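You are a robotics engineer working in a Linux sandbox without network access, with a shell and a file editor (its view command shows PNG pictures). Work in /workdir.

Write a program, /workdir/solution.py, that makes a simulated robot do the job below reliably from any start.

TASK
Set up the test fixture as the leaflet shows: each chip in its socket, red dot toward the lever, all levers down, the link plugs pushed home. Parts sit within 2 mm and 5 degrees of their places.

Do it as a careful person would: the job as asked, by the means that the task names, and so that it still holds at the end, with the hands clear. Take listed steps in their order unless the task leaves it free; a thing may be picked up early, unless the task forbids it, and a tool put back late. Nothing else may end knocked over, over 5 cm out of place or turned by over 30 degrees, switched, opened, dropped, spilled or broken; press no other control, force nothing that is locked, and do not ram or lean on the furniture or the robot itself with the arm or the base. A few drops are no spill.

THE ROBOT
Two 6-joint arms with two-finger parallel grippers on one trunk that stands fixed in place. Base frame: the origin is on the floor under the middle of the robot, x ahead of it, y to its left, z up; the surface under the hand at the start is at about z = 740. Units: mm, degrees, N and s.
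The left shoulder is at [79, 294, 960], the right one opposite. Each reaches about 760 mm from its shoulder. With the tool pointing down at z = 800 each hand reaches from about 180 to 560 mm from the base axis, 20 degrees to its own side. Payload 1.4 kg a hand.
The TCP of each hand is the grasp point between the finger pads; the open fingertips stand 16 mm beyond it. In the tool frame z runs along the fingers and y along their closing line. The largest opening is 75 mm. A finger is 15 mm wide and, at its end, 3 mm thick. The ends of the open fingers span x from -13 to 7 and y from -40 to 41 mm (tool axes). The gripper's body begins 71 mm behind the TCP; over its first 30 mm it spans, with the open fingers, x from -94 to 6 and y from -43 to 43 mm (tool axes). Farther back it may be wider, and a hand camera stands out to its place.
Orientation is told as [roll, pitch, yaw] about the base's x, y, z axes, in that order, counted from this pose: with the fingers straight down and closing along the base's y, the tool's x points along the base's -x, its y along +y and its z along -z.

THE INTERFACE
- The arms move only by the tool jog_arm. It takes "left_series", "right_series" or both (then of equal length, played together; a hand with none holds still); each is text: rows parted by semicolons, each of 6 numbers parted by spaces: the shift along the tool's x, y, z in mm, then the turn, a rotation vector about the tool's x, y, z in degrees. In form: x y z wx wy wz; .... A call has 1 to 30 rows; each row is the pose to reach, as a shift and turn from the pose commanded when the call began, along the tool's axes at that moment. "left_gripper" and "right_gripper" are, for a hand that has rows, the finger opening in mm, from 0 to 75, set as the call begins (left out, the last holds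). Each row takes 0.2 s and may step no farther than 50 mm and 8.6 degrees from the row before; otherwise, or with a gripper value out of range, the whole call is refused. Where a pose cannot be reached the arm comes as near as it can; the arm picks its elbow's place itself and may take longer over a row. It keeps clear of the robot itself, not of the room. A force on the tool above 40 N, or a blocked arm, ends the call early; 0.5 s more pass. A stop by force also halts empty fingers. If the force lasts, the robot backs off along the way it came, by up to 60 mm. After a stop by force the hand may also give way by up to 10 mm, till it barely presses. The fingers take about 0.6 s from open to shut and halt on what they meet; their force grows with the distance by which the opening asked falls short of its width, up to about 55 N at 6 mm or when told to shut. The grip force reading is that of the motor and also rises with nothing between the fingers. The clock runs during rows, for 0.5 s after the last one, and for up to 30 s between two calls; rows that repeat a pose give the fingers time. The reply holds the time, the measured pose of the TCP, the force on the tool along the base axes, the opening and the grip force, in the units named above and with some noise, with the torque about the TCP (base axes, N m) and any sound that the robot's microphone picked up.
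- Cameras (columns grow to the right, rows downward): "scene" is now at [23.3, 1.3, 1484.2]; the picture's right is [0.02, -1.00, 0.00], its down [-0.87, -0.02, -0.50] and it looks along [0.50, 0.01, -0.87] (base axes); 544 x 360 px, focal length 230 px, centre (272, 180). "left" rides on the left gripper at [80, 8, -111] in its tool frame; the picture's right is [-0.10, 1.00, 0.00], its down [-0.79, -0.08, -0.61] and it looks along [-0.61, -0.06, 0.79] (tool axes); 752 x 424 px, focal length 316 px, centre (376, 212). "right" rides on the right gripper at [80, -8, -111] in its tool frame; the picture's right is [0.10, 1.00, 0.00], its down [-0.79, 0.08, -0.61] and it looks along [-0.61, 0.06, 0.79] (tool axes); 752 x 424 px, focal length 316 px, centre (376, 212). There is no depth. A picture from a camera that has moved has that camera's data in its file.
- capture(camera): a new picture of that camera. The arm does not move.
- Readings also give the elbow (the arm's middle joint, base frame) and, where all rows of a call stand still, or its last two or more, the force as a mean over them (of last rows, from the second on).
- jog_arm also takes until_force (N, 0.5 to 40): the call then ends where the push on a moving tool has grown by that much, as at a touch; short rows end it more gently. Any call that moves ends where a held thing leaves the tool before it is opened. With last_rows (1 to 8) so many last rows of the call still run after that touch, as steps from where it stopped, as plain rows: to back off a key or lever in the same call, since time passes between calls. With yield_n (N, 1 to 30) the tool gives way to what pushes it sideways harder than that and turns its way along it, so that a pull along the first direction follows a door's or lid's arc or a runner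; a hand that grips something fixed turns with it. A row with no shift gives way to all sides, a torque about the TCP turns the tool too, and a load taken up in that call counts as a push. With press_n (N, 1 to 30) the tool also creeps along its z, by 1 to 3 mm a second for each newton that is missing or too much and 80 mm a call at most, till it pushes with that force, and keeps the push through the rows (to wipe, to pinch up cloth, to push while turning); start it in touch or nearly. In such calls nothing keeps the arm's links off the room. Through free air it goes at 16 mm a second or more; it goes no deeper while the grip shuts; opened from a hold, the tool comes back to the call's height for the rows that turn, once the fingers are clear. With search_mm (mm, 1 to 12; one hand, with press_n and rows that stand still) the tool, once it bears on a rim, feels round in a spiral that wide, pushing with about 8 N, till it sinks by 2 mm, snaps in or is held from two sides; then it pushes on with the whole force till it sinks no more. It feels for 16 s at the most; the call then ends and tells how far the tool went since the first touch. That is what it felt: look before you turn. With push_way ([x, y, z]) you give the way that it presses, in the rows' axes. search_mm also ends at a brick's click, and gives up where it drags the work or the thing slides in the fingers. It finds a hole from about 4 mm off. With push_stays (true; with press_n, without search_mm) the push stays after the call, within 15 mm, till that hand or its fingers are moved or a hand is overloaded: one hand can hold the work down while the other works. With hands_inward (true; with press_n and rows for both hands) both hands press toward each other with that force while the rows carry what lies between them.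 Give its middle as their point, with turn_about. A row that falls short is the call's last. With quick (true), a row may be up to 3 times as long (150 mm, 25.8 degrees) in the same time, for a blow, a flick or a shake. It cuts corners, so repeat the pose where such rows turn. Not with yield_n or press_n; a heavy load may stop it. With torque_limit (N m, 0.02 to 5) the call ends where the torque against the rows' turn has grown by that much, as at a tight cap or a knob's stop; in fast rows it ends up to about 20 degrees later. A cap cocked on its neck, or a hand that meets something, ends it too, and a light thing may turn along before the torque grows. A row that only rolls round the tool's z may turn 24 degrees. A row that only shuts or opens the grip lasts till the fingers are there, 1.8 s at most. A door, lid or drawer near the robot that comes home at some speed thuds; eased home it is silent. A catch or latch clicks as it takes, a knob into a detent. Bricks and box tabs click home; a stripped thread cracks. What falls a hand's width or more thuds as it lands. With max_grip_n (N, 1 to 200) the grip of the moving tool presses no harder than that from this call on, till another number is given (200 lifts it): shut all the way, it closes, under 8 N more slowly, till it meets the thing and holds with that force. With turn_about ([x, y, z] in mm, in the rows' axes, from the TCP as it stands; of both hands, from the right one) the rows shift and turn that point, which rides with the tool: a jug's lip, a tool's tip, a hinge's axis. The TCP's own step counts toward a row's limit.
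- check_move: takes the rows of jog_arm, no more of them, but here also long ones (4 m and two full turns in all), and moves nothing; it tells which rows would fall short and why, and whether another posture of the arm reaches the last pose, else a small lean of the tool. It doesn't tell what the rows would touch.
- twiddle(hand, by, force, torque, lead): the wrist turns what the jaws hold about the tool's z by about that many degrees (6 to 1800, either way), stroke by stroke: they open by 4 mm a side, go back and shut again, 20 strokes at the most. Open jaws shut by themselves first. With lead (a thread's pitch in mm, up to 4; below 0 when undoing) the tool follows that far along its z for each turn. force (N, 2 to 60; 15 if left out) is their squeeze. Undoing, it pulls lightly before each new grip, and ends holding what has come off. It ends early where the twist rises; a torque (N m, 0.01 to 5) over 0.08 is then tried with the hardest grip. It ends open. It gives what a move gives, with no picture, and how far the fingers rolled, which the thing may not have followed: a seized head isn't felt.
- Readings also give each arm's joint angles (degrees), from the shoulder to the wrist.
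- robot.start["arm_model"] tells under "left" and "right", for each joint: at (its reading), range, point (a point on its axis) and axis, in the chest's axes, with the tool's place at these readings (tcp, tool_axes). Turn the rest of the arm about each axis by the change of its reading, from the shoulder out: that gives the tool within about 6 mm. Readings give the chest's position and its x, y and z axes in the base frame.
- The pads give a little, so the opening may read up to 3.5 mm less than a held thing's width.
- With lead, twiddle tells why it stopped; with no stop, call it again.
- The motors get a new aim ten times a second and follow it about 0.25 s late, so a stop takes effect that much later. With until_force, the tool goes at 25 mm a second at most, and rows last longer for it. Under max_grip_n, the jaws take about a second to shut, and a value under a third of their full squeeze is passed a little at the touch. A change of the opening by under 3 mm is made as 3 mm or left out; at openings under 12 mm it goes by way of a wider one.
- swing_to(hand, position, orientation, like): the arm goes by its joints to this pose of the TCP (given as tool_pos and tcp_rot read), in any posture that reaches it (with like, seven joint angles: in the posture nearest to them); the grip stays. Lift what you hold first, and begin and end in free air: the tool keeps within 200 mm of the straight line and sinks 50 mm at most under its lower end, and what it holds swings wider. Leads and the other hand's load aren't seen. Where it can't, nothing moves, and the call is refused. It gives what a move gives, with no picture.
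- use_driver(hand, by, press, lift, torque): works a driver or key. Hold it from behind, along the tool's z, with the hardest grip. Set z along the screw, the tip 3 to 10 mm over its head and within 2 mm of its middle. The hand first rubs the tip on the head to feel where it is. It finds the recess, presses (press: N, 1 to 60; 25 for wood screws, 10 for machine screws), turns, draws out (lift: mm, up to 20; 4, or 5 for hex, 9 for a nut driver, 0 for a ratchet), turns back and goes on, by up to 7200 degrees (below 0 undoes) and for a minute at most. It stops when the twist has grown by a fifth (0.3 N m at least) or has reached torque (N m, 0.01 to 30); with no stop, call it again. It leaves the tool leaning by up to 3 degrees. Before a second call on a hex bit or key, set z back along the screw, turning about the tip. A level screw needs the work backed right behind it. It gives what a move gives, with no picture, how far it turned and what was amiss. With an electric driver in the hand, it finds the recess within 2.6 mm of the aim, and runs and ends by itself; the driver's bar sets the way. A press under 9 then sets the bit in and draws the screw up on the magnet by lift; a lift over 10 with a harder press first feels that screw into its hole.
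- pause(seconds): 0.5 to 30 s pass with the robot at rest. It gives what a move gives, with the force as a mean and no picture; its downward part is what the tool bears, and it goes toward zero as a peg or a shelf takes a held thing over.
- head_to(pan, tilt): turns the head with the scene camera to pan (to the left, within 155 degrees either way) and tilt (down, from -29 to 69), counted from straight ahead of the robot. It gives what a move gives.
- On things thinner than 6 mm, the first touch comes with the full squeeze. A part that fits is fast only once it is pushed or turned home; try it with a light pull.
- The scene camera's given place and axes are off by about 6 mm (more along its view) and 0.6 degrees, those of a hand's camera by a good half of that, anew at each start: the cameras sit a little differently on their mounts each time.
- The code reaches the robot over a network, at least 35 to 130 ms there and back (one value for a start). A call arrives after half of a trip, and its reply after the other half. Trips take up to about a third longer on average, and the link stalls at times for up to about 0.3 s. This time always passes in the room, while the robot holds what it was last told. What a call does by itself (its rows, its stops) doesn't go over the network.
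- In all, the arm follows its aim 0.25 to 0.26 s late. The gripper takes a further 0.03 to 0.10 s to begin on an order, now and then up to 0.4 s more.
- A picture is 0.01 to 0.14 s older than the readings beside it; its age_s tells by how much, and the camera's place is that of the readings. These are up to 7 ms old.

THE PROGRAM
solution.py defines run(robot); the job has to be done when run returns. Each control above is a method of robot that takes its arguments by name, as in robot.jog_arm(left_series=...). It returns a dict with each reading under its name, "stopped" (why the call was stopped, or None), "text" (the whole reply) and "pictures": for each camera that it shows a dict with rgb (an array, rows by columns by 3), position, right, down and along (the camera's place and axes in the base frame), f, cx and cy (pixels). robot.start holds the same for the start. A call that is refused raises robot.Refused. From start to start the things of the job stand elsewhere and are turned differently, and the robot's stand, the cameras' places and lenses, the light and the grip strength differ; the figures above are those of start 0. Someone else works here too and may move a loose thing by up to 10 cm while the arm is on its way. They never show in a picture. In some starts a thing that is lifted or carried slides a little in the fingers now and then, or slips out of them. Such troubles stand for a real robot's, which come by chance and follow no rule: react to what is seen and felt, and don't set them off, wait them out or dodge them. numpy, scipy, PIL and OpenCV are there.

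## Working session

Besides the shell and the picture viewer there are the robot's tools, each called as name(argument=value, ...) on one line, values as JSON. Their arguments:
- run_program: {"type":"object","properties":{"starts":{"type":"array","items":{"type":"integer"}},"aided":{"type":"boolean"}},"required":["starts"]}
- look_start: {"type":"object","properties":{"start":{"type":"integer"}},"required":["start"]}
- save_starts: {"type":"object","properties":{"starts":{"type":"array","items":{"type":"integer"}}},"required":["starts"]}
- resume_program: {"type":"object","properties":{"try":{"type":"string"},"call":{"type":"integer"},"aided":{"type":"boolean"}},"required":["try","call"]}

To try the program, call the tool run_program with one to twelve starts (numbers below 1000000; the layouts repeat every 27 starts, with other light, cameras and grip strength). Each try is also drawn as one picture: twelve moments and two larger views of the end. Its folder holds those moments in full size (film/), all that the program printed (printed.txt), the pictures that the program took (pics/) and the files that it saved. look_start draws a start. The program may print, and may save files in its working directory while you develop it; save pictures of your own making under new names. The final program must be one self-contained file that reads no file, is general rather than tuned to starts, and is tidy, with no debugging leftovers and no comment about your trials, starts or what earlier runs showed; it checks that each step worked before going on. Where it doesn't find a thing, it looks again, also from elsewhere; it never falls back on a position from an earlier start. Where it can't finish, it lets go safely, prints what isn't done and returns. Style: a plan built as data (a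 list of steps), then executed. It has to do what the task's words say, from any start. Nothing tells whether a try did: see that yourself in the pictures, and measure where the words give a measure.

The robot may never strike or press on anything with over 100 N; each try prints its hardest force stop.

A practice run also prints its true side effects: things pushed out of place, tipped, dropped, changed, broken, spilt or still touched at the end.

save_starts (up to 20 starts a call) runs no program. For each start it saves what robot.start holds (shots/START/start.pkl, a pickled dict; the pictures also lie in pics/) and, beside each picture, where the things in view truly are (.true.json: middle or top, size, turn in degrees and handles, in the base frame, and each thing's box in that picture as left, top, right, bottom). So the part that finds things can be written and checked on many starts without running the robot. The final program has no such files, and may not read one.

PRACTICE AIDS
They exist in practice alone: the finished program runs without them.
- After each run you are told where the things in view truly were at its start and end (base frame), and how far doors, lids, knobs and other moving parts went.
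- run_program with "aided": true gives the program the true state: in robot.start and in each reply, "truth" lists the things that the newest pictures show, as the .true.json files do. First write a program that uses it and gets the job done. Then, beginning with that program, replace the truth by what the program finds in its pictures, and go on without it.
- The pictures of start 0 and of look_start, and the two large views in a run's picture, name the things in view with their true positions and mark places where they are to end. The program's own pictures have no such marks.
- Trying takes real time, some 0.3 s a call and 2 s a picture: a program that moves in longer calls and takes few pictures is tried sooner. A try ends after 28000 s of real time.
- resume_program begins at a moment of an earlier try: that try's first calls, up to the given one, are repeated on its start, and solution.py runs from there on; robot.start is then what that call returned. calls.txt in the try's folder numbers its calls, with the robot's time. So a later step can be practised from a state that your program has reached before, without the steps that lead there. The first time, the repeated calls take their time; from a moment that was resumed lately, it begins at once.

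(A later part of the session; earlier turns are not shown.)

```bash
cd /workdir && md5sum solution.py /tmp/solution_final040.py && ls runs | tail -15 && ls runs/040_start342 && ls runs/040_start342/pics | grep png | awk -F_ '$1>=725 && $1<=760' | tr '\n' ' ' && echo && ls runs/040_start350/pics | grep png | awk -F_ '$1>=615 && $1<=650' | tr '\n' ' '; echo; sed -n 680,705p runs/040_start342/calls.txt | cut -c1-220; echo; sed -n 572,595p runs/040_start350/calls.txt | cut -c1-220; cat runs/040_start342/printed.txt | tail; cat runs/040_start350/printed.txt | tail
```

```text
43e6c1e032a0f5559f4eda4ff3d957a2  solution.py
43e6c1e032a0f5559f4eda4ff3d957a2  /tmp/solution_final040.py
039_start314
039_start315
039_start324
040_start325
040_start326
040_start327
040_start328
040_start339
040_start342
040_start344
040_start345
040_start346
040_start347
040_start349
040_start350
calls.txt
film
film.png
pics
printed.txt
solution.py
726_left.png 731_right.png 738_right.png 740_right.png 744_right.png 749_right.png 754_right.png 
616_right.png 621_right.png 623_right.png 625_right.png 629_right.png 633_right.png 637_right.png 639_right.png 641_right.png 644_right.png 646_right.png 
680 1011.4 s jog_arm
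681 1012.7 s jog_arm
682 1014.1 s jog_arm
683 1015.4 s jog_arm
684 1018.0 s jog_arm
685 1020.0 s jog_arm
686 1020.0 s capture
687 1027.1 s jog_arm
688 1027.2 s capture
689 1029.0 s jog_arm
690 1030.8 s jog_arm
691 1032.5 s jog_arm
692 1032.6 s capture
693 1035.6 s jog_arm
694 1036.3 s swing_to
695 1042.7 s jog_arm
696 1044.0 s jog_arm
697 1044.1 s capture
698 1046.0 s jog_arm
699 1047.5 s jog_arm
700 1048.9 s jog_arm
701 1051.0 s jog_arm
702 1051.1 s capture
703 1056.8 s jog_arm
704 1059.5 s jog_arm
705 1060.3 s swing_to

572 856.7 s capture
573 858.0 s jog_arm
574 858.1 s capture
575 860.4 s jog_arm
576 862.9 s jog_arm
577 864.9 s jog_arm
578 865.0 s capture
579 871.4 s jog_arm
580 873.1 s jog_arm
581 874.9 s jog_arm
582 875.0 s capture
583 877.7 s jog_arm
584 878.5 s swing_to
585 883.6 s jog_arm
586 883.7 s capture
587 889.0 s jog_arm
588 889.0 s capture
589 895.1 s jog_arm
590 895.1 s capture
591 899.3 s jog_arm
592 899.3 s capture
593 900.9 s jog_arm
594 900.9 s capture
595 903.0 s jog_arm
The fixture is set up.
The fixture is set up.
```

```bash
cd /workdir && cat > /tmp/mont.py <<'EOF'
import sys, os, re
from PIL import Image, ImageDraw
def mont(run, lo, hi, out, cols=3):
    d=f'runs/{run}/pics'
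    fs=sorted([f for f in os.listdir(d) if f.endswith('.png') and lo<=int(f.split('_')[0])<=hi], key=lambda f:int(f.split('_')[0]))
    W,H=564,318
    rows=(len(fs)+cols-1)//cols
    im=Image.new('RGB',(W*cols,H*rows))
    for i,f in enumerate(fs):
        p=Image.open(f'{d}/{f}').convert('RGB').resize((W,H))
        ImageDraw.Draw(p).text((5,5),f,fill=(255,255,0))
        im.paste(p,((i%cols)*W,(i//cols)*H))
    im.save(out); print(out, fs)
mont('040_start342',731,775,'/tmp/m342.png')
mont('040_start350',616,650,'/tmp/m350.png')
mont('040_start344',700,740,'/tmp/m344.png')
mont('040_start346',585,620,'/tmp/m346a.png')
mont('040_start346',716,752,'/tmp/m346b.png')
EOF
python3 /tmp/mont.py
```

```text
/tmp/m342.png ['731_right.png', '738_right.png', '740_right.png', '744_right.png', '749_right.png', '754_right.png', '761_left.png', '763_left.png', '769_left.png', '772_left.png', '774_left.png']
/tmp/m350.png ['616_right.png', '621_right.png', '623_right.png', '625_right.png', '629_right.png', '633_right.png', '637_right.png', '639_right.png', '641_right.png', '644_right.png', '646_right.png']
/tmp/m344.png ['700_right.png', '712_right.png', '714_right.png', '718_right.png', '721_right.png', '723_right.png', '725_right.png', '730_right.png', '733_right.png', '738_right.png']
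/tmp/m346a.png ['585_right.png', '590_right.png', '593_right.png', '598_right.png', '603_right.png', '605_right.png', '607_right.png', '609_right.png', '611_right.png', '615_right.png', '618_right.png']
/tmp/m346b.png ['716_right.png', '719_right.png', '727_right.png', '731_right.png', '734_right.png', '737_right.png', '739_right.png', '741_right.png', '745_right.png', '748_right.png']
```

View /tmp/m342.png

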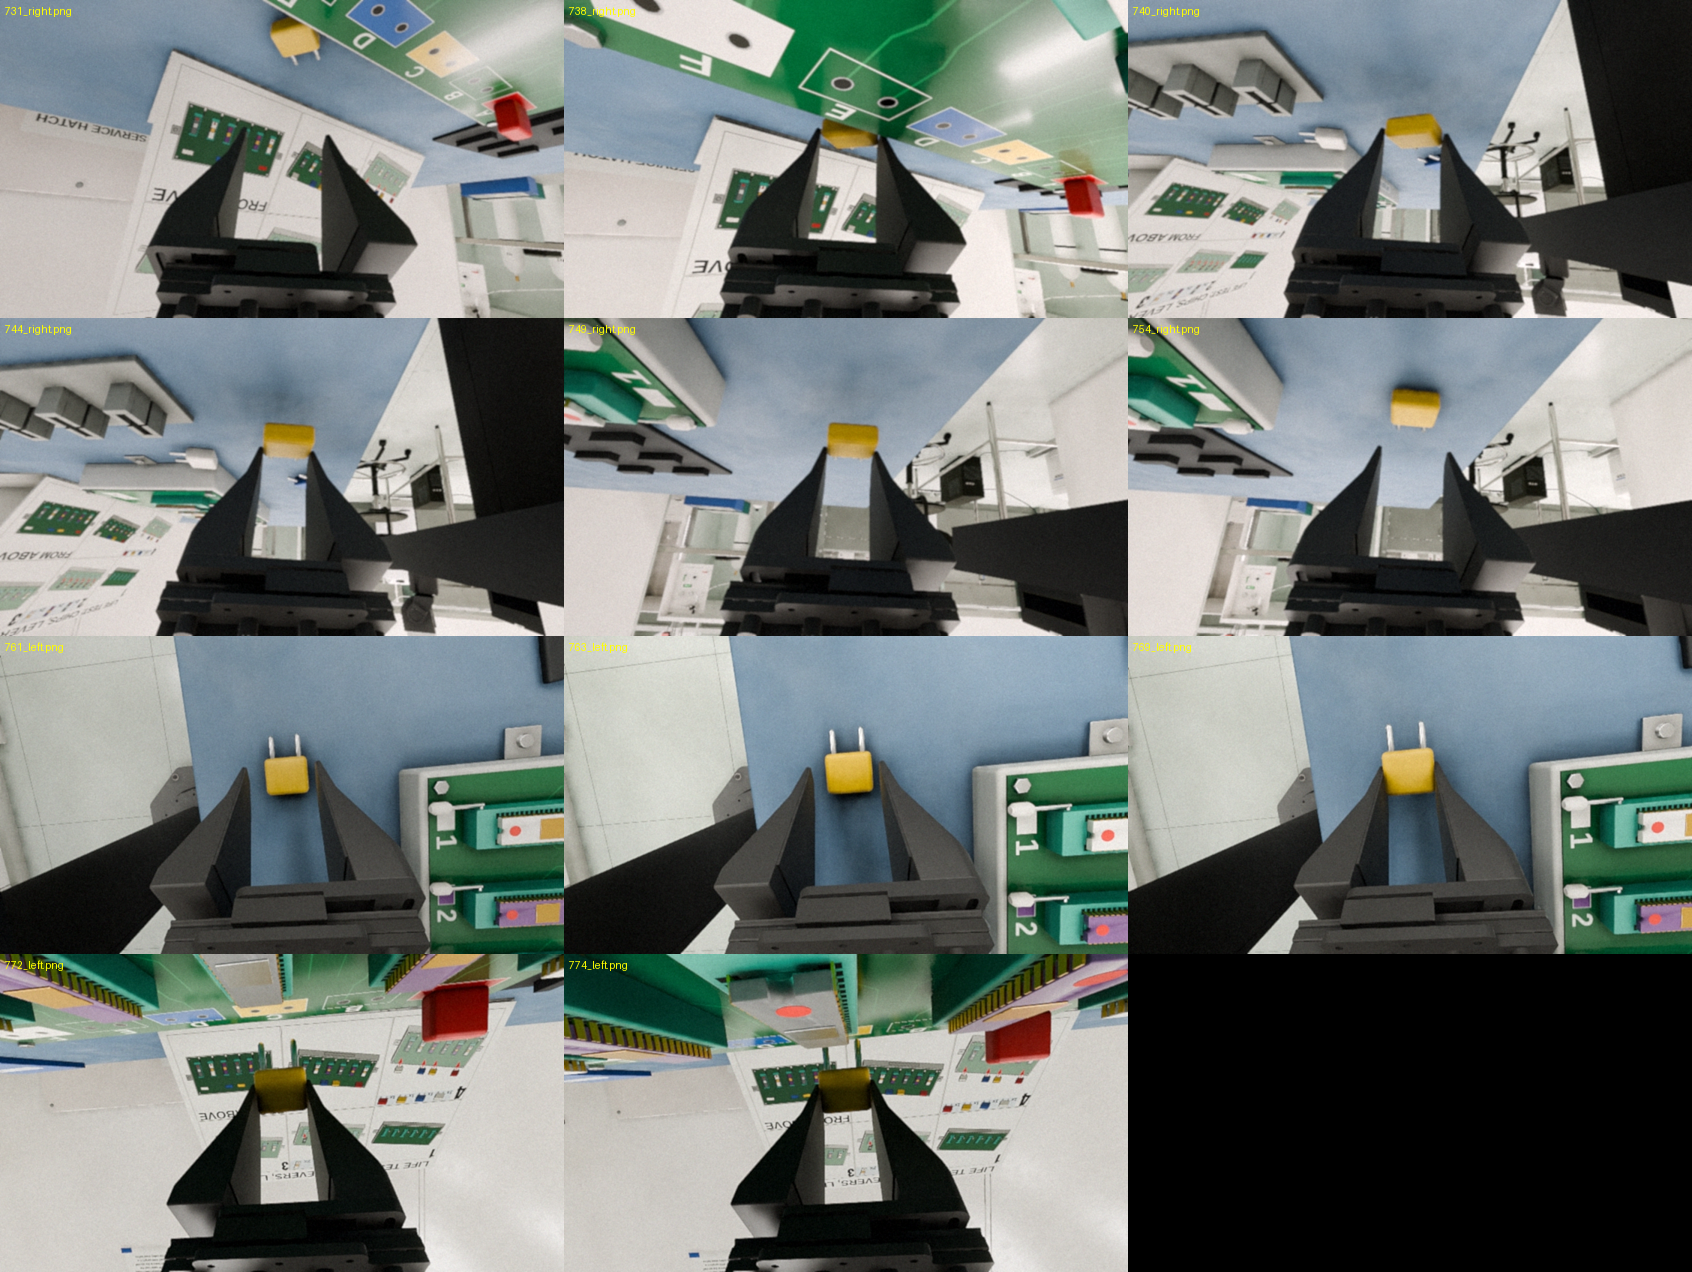

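View /tmp/m350.png

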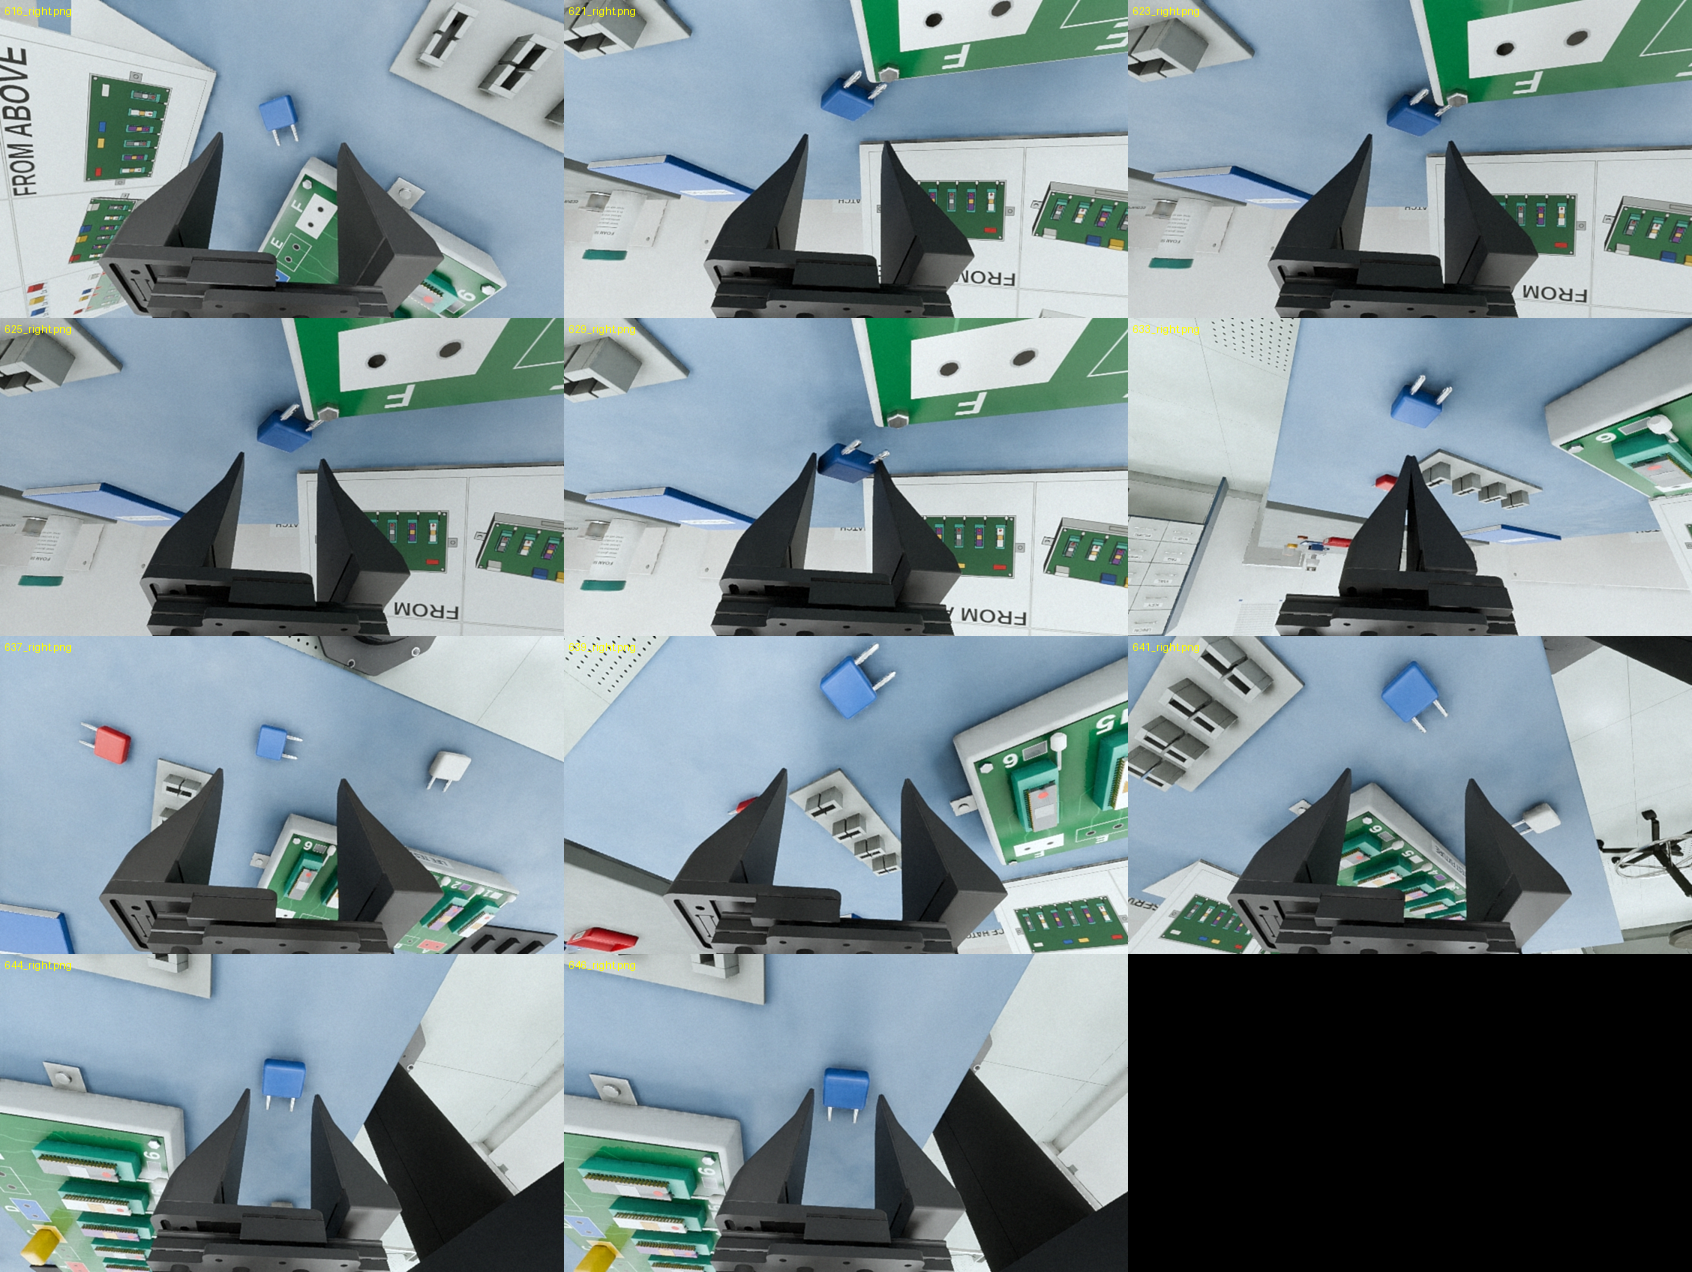

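View /tmp/m344.png

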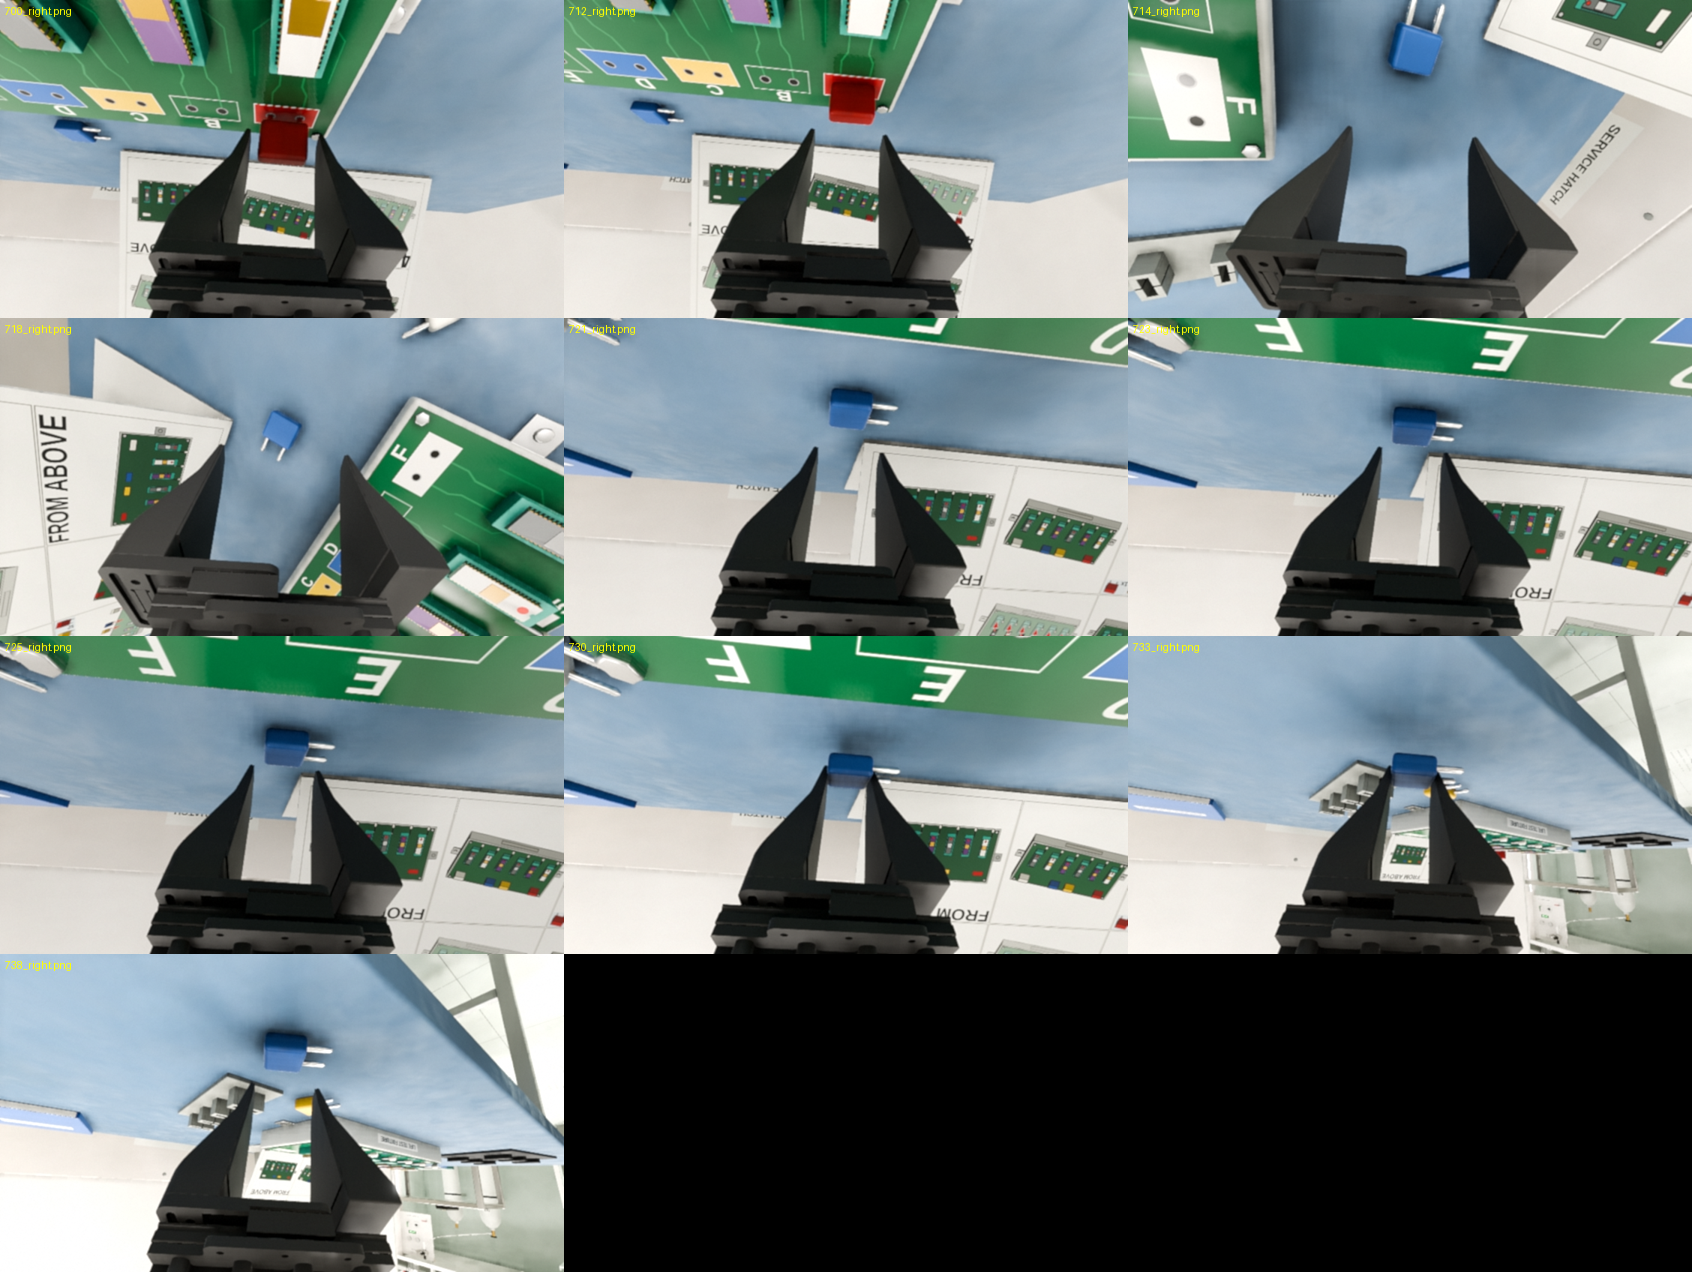

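View /tmp/m346a.png

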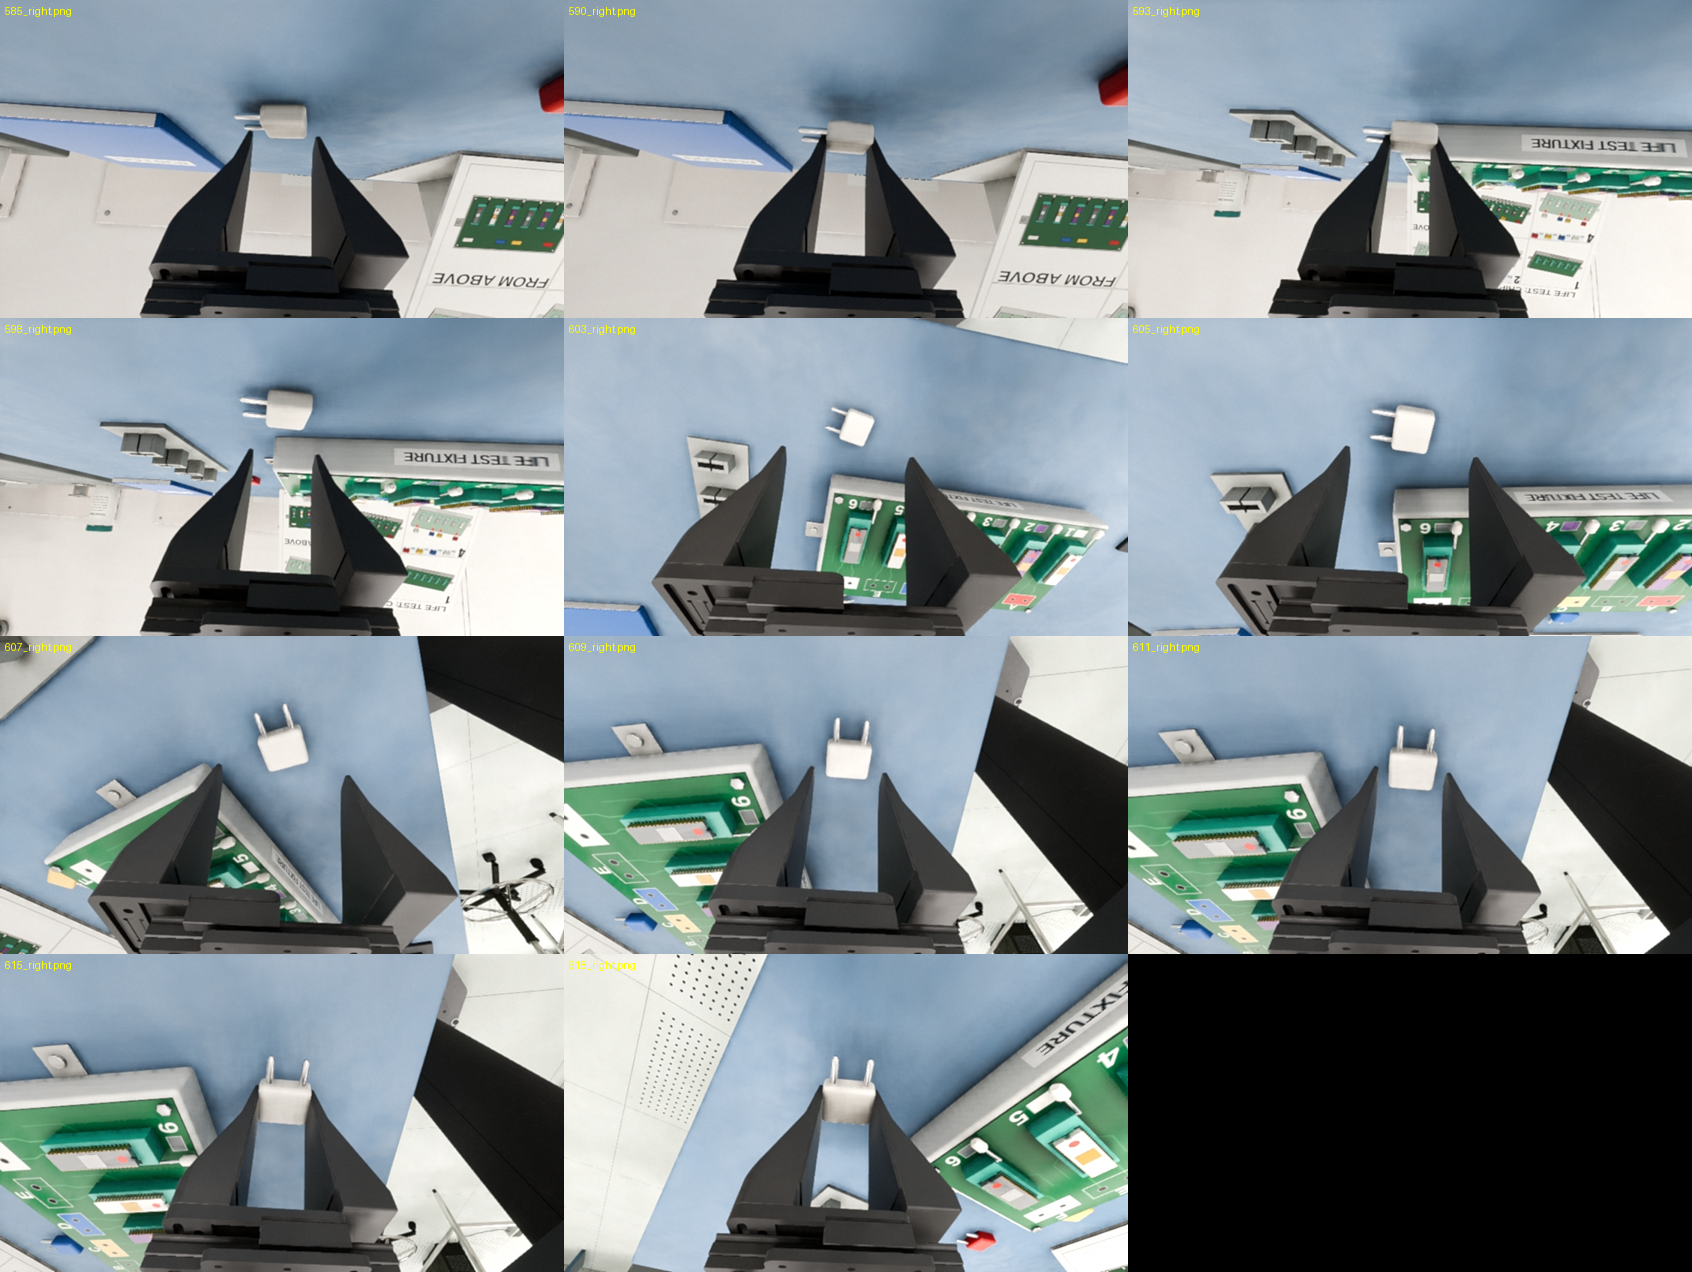

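View /tmp/m346b.png

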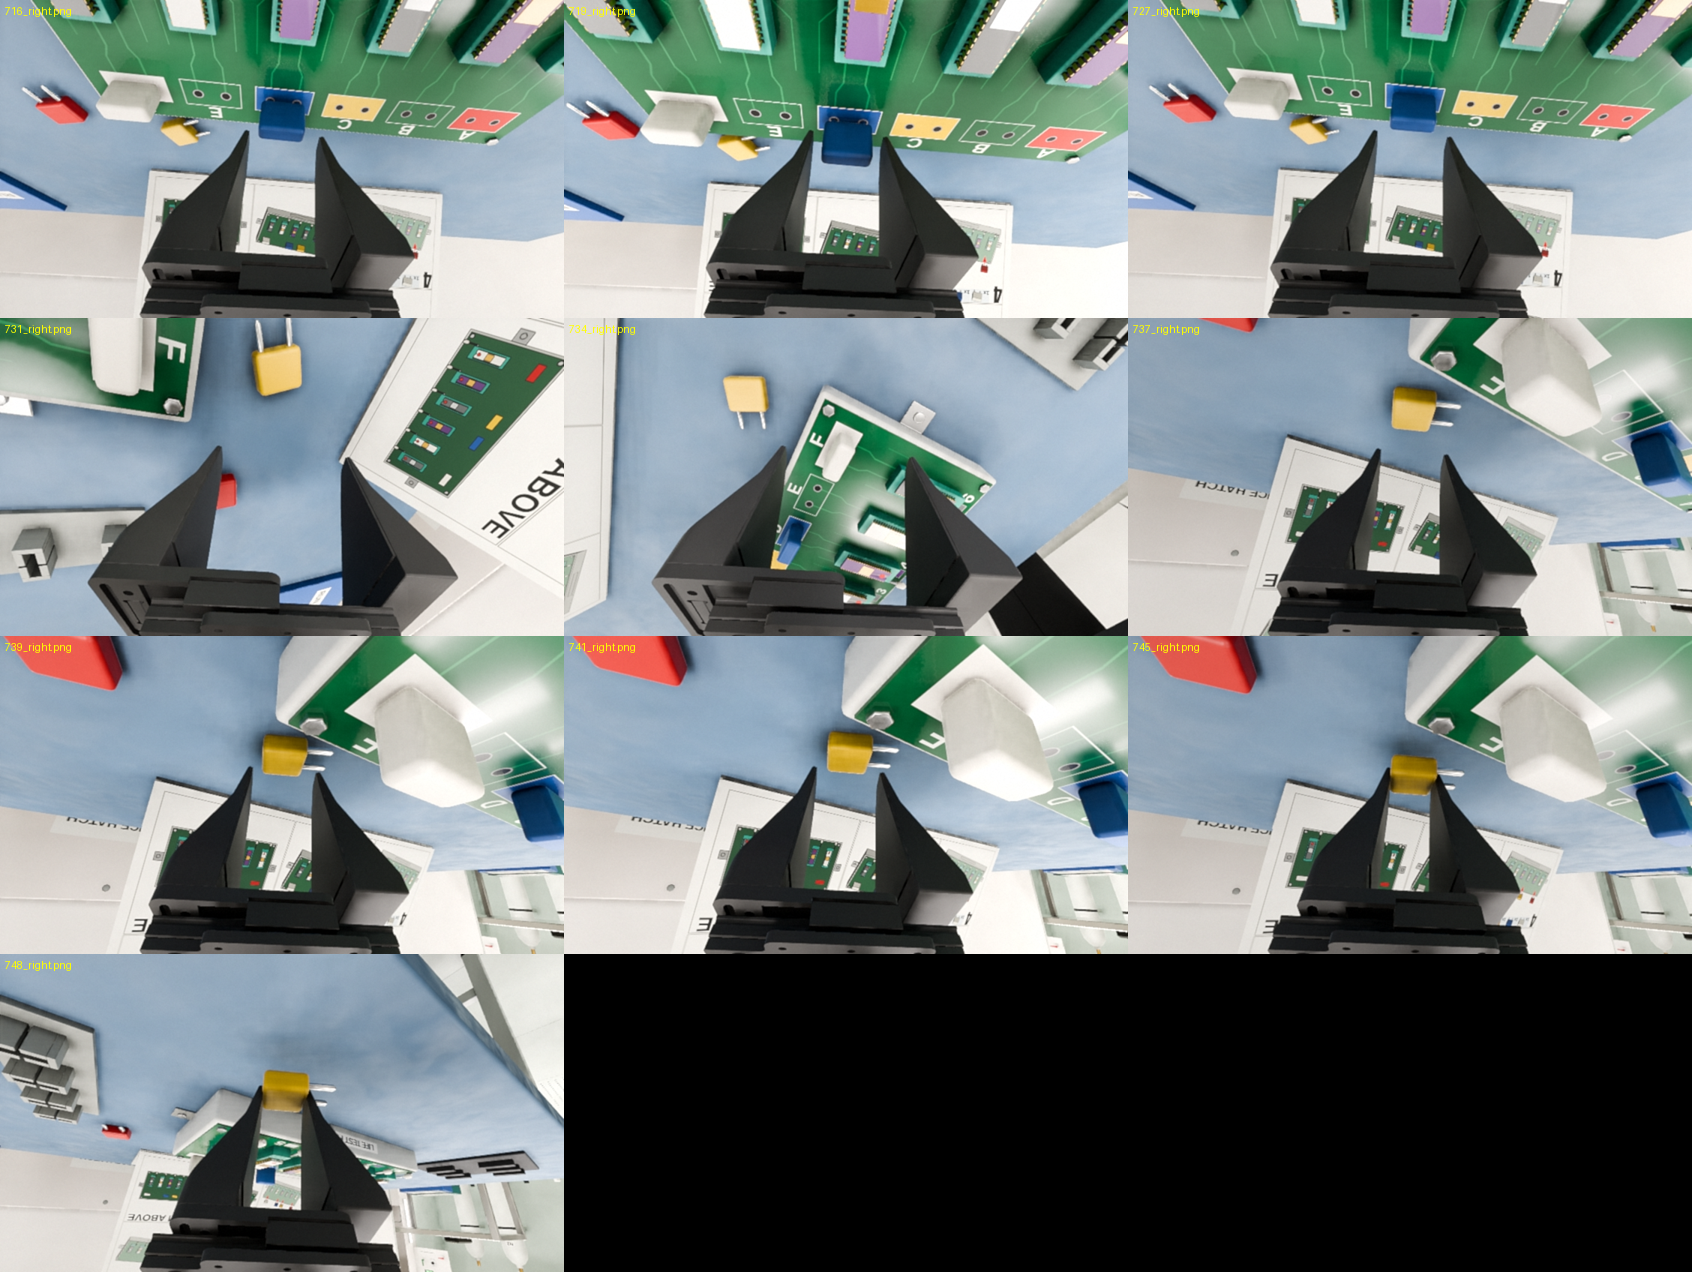

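```bash
cd /workdir && cat runs/040_start350/pics/633_right.json; echo; for r in runs/040_*; do echo $r $(wc -l < $r/calls.txt) $(ls $r/pics/*.png | wc -l) "$(cat $r/printed.txt | tr '\n' '|')"; done; wc -l solution.py; grep -n "^def \|^class " solution.py | wc -l
```

```text
{"position": [275.9, -114.4, 860.2], "right": [0.8183, 0.57, -0.0738], "down": [0.2853, -0.2914, 0.913], "along": [0.4989, -0.7683, -0.4011], "f": 315.9, "cx": 376.0, "cy": 212.0, "age_s": 0.037}
runs/040_start325 704 231 The fixture is set up.|
runs/040_start326 868 276 The fixture is set up.|
runs/040_start327 817 269 The fixture is set up.|
runs/040_start328 831 283 The fixture is set up.|
runs/040_start339 806 253 The fixture is set up.|
runs/040_start342 873 282 The fixture is set up.|
runs/040_start344 844 279 The fixture is set up.|
runs/040_start345 791 263 The fixture is set up.|
runs/040_start346 802 267 The fixture is set up.|
runs/040_start347 766 253 The fixture is set up.|
runs/040_start349 755 264 The fixture is set up.|
runs/040_start350 770 254 The fixture is set up.|
1963 solution.py
114
```

```bash
cd /workdir && cat > /tmp/shut.py <<'EOF'
import glob, os, numpy as np
from PIL import Image, ImageDraw
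hits=[]
for r in sorted(glob.glob('runs/040_*')):
    fs=sorted([f for f in glob.glob(r+'/pics/*.png') if 'scene' not in f], key=lambda f:int(os.path.basename(f).split('_')[0]))
    out=[]
    for f in fs:
        a=np.asarray(Image.open(f).convert('RGB')).astype(float).max(2)
        # the band where the gap between the fingers normally is
        band=a[240:300,355:397]
        frac=(band<95).mean()
        if frac>0.6:
            out.append((os.path.basename(f),round(frac,2))); hits.append(f)
    print(r,len(out),out)
W,H=282,159; cols=6
rows=(len(hits)+cols-1)//cols
im=Image.new('RGB',(W*cols,H*max(rows,1)))
for i,f in enumerate(hits):
    p=Image.open(f).convert('RGB').resize((W,H)); ImageDraw.Draw(p).text((3,3),f.split('/')[1][-3:]+' '+os.path.basename(f),fill=(255,0,0))
    im.paste(p,((i%cols)*W,(i//cols)*H))
im.save('/tmp/shut.png'); print(im.size)
EOF
python3 /tmp/shut.py | cut -c1-600
```

```text
runs/040_start325 55 [('079_left.png', np.float64(0.71)), ('207_left.png', np.float64(0.87)), ('216_left.png', np.float64(0.64)), ('308_left.png', np.float64(0.69)), ('310_left.png', np.float64(0.69)), ('312_left.png', np.float64(0.69)), ('314_left.png', np.float64(0.69)), ('316_left.png', np.float64(0.69)), ('318_left.png', np.float64(0.69)), ('320_left.png', np.float64(0.7)), ('322_left.png', np.float64(0.71)), ('324_left.png', np.float64(0.73)), ('326_left.png', np.float64(0.73)), ('339_left.png', np.float64(0.7)), ('341_left.png', np.float64(0.7)), ('343_left.png', np.float64(0.7)), ('345_
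runs/040_start326 82 [('295_left.png', np.float64(0.67)), ('302_left.png', np.float64(0.67)), ('356_left.png', np.float64(0.66)), ('361_left.png', np.float64(0.68)), ('404_right.png', np.float64(0.76)), ('425_right.png', np.float64(0.64)), ('427_right.png', np.float64(0.63)), ('433_right.png', np.float64(0.63)), ('438_right.png', np.float64(0.62)), ('443_right.png', np.float64(0.63)), ('449_right.png', np.float64(0.63)), ('467_right.png', np.float64(0.62)), ('469_right.png', np.float64(0.62)), ('471_right.png', np.float64(0.62)), ('473_right.png', np.float64(0.62)), ('475_right.png', np.float6
runs/040_start327 49 [('209_left.png', np.float64(0.63)), ('216_left.png', np.float64(0.64)), ('410_right.png', np.float64(0.61)), ('412_right.png', np.float64(0.6)), ('414_right.png', np.float64(0.6)), ('418_right.png', np.float64(0.6)), ('420_right.png', np.float64(0.61)), ('425_right.png', np.float64(0.61)), ('431_right.png', np.float64(0.6)), ('445_right.png', np.float64(0.61)), ('447_right.png', np.float64(0.61)), ('449_right.png', np.float64(0.6)), ('451_right.png', np.float64(0.61)), ('456_right.png', np.float64(0.6)), ('458_right.png', np.float64(0.61)), ('460_right.png', np.float64(0.
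runs/040_start328 85 [('288_left.png', np.float64(0.65)), ('404_right.png', np.float64(0.61)), ('406_right.png', np.float64(0.61)), ('408_right.png', np.float64(0.61)), ('410_right.png', np.float64(0.6)), ('412_right.png', np.float64(0.61)), ('414_right.png', np.float64(0.61)), ('416_right.png', np.float64(0.61)), ('418_right.png', np.float64(0.61)), ('420_right.png', np.float64(0.6)), ('422_right.png', np.float64(0.61)), ('424_right.png', np.float64(0.61)), ('427_right.png', np.float64(0.61)), ('429_right.png', np.float64(0.61)), ('431_right.png', np.float64(0.61)), ('433_right.png', np.float
runs/040_start339 5 [('172_left.png', np.float64(0.82)), ('310_left.png', np.float64(1.0)), ('316_left.png', np.float64(0.97)), ('370_left.png', np.float64(0.99)), ('375_left.png', np.float64(0.93))]
runs/040_start342 32 [('069_left.png', np.float64(0.87)), ('180_left.png', np.float64(1.0)), ('310_left.png', np.float64(1.0)), ('468_left.png', np.float64(0.62)), ('470_left.png', np.float64(0.65)), ('472_left.png', np.float64(0.66)), ('474_left.png', np.float64(0.65)), ('476_left.png', np.float64(0.67)), ('503_left.png', np.float64(0.64)), ('505_left.png', np.float64(0.68)), ('507_left.png', np.float64(0.69)), ('509_left.png', np.float64(0.7)), ('538_left.png', np.float64(0.61)), ('541_left.png', np.float64(0.63)), ('543_left.png', np.float64(0.68)), ('545_left.png', np.float64(0.69)), ('547
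runs/040_start344 22 [('040_right.png', np.float64(0.68)), ('220_right.png', np.float64(0.68)), ('222_right.png', np.float64(1.0)), ('224_right.png', np.float64(0.71)), ('286_left.png', np.float64(0.72)), ('341_right.png', np.float64(1.0)), ('343_right.png', np.float64(1.0)), ('345_right.png', np.float64(1.0)), ('443_right.png', np.float64(0.62)), ('448_right.png', np.float64(0.62)), ('485_right.png', np.float64(0.69)), ('487_right.png', np.float64(0.62)), ('521_right.png', np.float64(0.64)), ('523_right.png', np.float64(0.63)), ('554_right.png', np.float64(0.66)), ('595_right.png', np.float64
runs/040_start345 27 [('260_left.png', np.float64(0.67)), ('392_left.png', np.float64(0.62)), ('394_left.png', np.float64(0.62)), ('397_left.png', np.float64(0.62)), ('428_left.png', np.float64(0.64)), ('430_left.png', np.float64(0.63)), ('432_left.png', np.float64(0.64)), ('464_left.png', np.float64(0.63)), ('466_left.png', np.float64(0.63)), ('468_left.png', np.float64(0.63)), ('498_left.png', np.float64(0.6)), ('500_left.png', np.float64(0.62)), ('504_left.png', np.float64(0.63)), ('538_right.png', np.float64(0.64)), ('540_right.png', np.float64(0.7)), ('542_right.png', np.float64(0.72)), (
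runs/040_start346 8 [('463_right.png', np.float64(0.6)), ('466_right.png', np.float64(0.64)), ('495_right.png', np.float64(0.6)), ('497_right.png', np.float64(0.6)), ('529_right.png', np.float64(0.65)), ('531_right.png', np.float64(0.61)), ('533_right.png', np.float64(0.66)), ('563_right.png', np.float64(0.62))]
runs/040_start347 81 [('153_left.png', np.float64(0.7)), ('224_left.png', np.float64(0.67)), ('331_left.png', np.float64(0.68)), ('333_left.png', np.float64(0.7)), ('335_left.png', np.float64(0.69)), ('337_left.png', np.float64(0.69)), ('339_left.png', np.float64(0.69)), ('341_left.png', np.float64(0.69)), ('343_left.png', np.float64(0.68)), ('345_left.png', np.float64(0.69)), ('347_left.png', np.float64(0.68)), ('349_left.png', np.float64(0.72)), ('351_left.png', np.float64(0.73)), ('354_left.png', np.float64(0.74)), ('356_left.png', np.float64(0.74)), ('368_left.png', np.float64(0.68)), ('37
runs/040_start349 97 [('050_left.png', np.float64(0.87)), ('082_left.png', np.float64(0.74)), ('141_left.png', np.float64(0.65)), ('143_left.png', np.float64(0.9)), ('148_left.png', np.float64(0.66)), ('150_left.png', np.float64(0.61)), ('152_left.png', np.float64(0.9)), ('154_left.png', np.float64(0.96)), ('160_left.png', np.float64(0.68)), ('198_left.png', np.float64(0.93)), ('200_left.png', np.float64(1.0)), ('205_left.png', np.float64(0.91)), ('240_left.png', np.float64(1.0)), ('242_left.png', np.float64(1.0)), ('247_left.png', np.float64(1.0)), ('280_left.png', np.float64(0.61)), ('282_le
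runs/040_start350 39 [('051_left.png', np.float64(0.82)), ('139_left.png', np.float64(1.0)), ('173_left.png', np.float64(0.68)), ('175_left.png', np.float64(0.66)), ('182_left.png', np.float64(0.66)), ('244_left.png', np.float64(1.0)), ('266_left.png', np.float64(0.67)), ('268_left.png', np.float64(0.7)), ('270_left.png', np.float64(0.68)), ('272_left.png', np.float64(0.69)), ('359_left.png', np.float64(0.63)), ('361_left.png', np.float64(0.66)), ('363_left.png', np.float64(0.64)), ('365_left.png', np.float64(0.67)), ('391_left.png', np.float64(0.63)), ('393_left.png', np.float64(0.65)), ('395
(1692, 15423)
```

```bash
cd /workdir && cat > /tmp/shut2.py <<'EOF'
import glob, os, numpy as np, cv2
from PIL import Image, ImageDraw
def edges(f):
    g=cv2.GaussianBlur(np.log(np.asarray(Image.open(f).convert('L')).astype(np.float32)+12),(0,0),2.0)
    return np.hypot(cv2.Sobel(g,cv2.CV_32F,1,0),cv2.Sobel(g,cv2.CV_32F,0,1))
ref=edges('runs/040_start350/pics/633_right.png')
T={'right':ref[215:400,255:500]}
T['left']=T['right'][:,::-1].copy()
res={}
for r in sorted(glob.glob('runs/040_*')):
    fs=sorted([f for f in glob.glob(r+'/pics/*.png') if 'scene' not in f], key=lambda f:int(os.path.basename(f).split('_')[0]))
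    sc=[]
    for f in fs:
        e=edges(f)[195:424,230:525]
        s=max(cv2.matchTemplate(e,t,cv2.TM_CCOEFF_NORMED).max() for t in T.values())
        sc.append((f,float(s)))
    res[r]=sc
import pickle; pickle.dump(res,open('/tmp/shut2.pkl','wb'))
alls=np.array([s for v in res.values() for _,s in v])
print(np.histogram(alls,bins=np.arange(0,1.05,0.05)))
EOF
python3 /tmp/shut2.py; grep -n "gripper\b\|grip=" solution.py | head -40
```

```text
(array([  0,  46, 279, 515, 446, 318, 378, 458, 431, 183,  91,   4,   0,
         0,   0,   0,   0,   0,   0,   1]), array([0.  , 0.05, 0.1 , 0.15, 0.2 , 0.25, 0.3 , 0.35, 0.4 , 0.45, 0.5 ,
       0.55, 0.6 , 0.65, 0.7 , 0.75, 0.8 , 0.85, 0.9 , 0.95, 1.  ]))
411:    """Convex parts of the fingers and the gripper's body."""
832:    def send(self, aims, grip=None, squeeze=200):
845:        extra = {} if grip is None else {self.side + '_gripper': float(grip), 'max_grip_n': squeeze}
932:        self.jog(np.zeros((rows, 6)), **{self.side + '_gripper': float(opening), 'max_grip_n': squeeze})
1096:    def travel(self, arm, G, grip=None):
1106:    def go(self, arm, G, grip=None):
1132:            arm.follow(np.vstack([a + (b - a) * ease[:, None], fall]), grip=grip)
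1594:    arm.glide(pose(8 * place[:3, 0]) @ leaning, 2, grip=34)
```

```bash
cd /workdir && cat > /tmp/shut3.py <<'EOF'
import glob, os, numpy as np, cv2, pickle
from PIL import Image, ImageDraw
# pictures of the plug and chip phases: measure the widest non-finger gap on rows near the finger roots
def lum(f): return np.asarray(Image.open(f).convert('RGB')).astype(np.float32).max(2)
res=pickle.load(open('/tmp/shut2.pkl','rb'))
hits=[]
for r,sc in res.items():
    for f,s in sc:
        a=lum(f)
        # shut fingers: dark at the centre, and background where open or holding fingers would stand
        inner=(a[255:300,352:372]<100).mean()*0.5+(a[255:300,386:404]<100).mean()*0.5
        outer=min((a[255:285,270:305]>100).mean(),(a[255:285,452:485]>100).mean())
        if inner>0.9 and outer>0.5: hits.append((f,s))
print(len(hits))
top=sorted([(s,f) for v in res.values() for f,s in v],reverse=True)[:12]
fs=[f for f,_ in hits][:48]+[f for _,f in top]
W,H=282,159; cols=6
rows=(len(fs)+cols-1)//cols
im=Image.new('RGB',(W*cols,H*rows))
for i,f in enumerate(fs):
    p=Image.open(f).convert('RGB').resize((W,H)); ImageDraw.Draw(p).text((3,3),f.split('/')[1][-3:]+' '+os.path.basename(f),fill=(255,0,0))
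    im.paste(p,((i%cols)*W,(i//cols)*H))
im.save('/tmp/shut.png'); print(im.size)
from collections import Counter
print(Counter(f.split('/')[1] for f,_ in hits))
EOF
python3 /tmp/shut3.py
```

```text
78
(1692, 1590)
Counter({'040_start328': 65, '040_start349': 12, '040_start350': 1})
```

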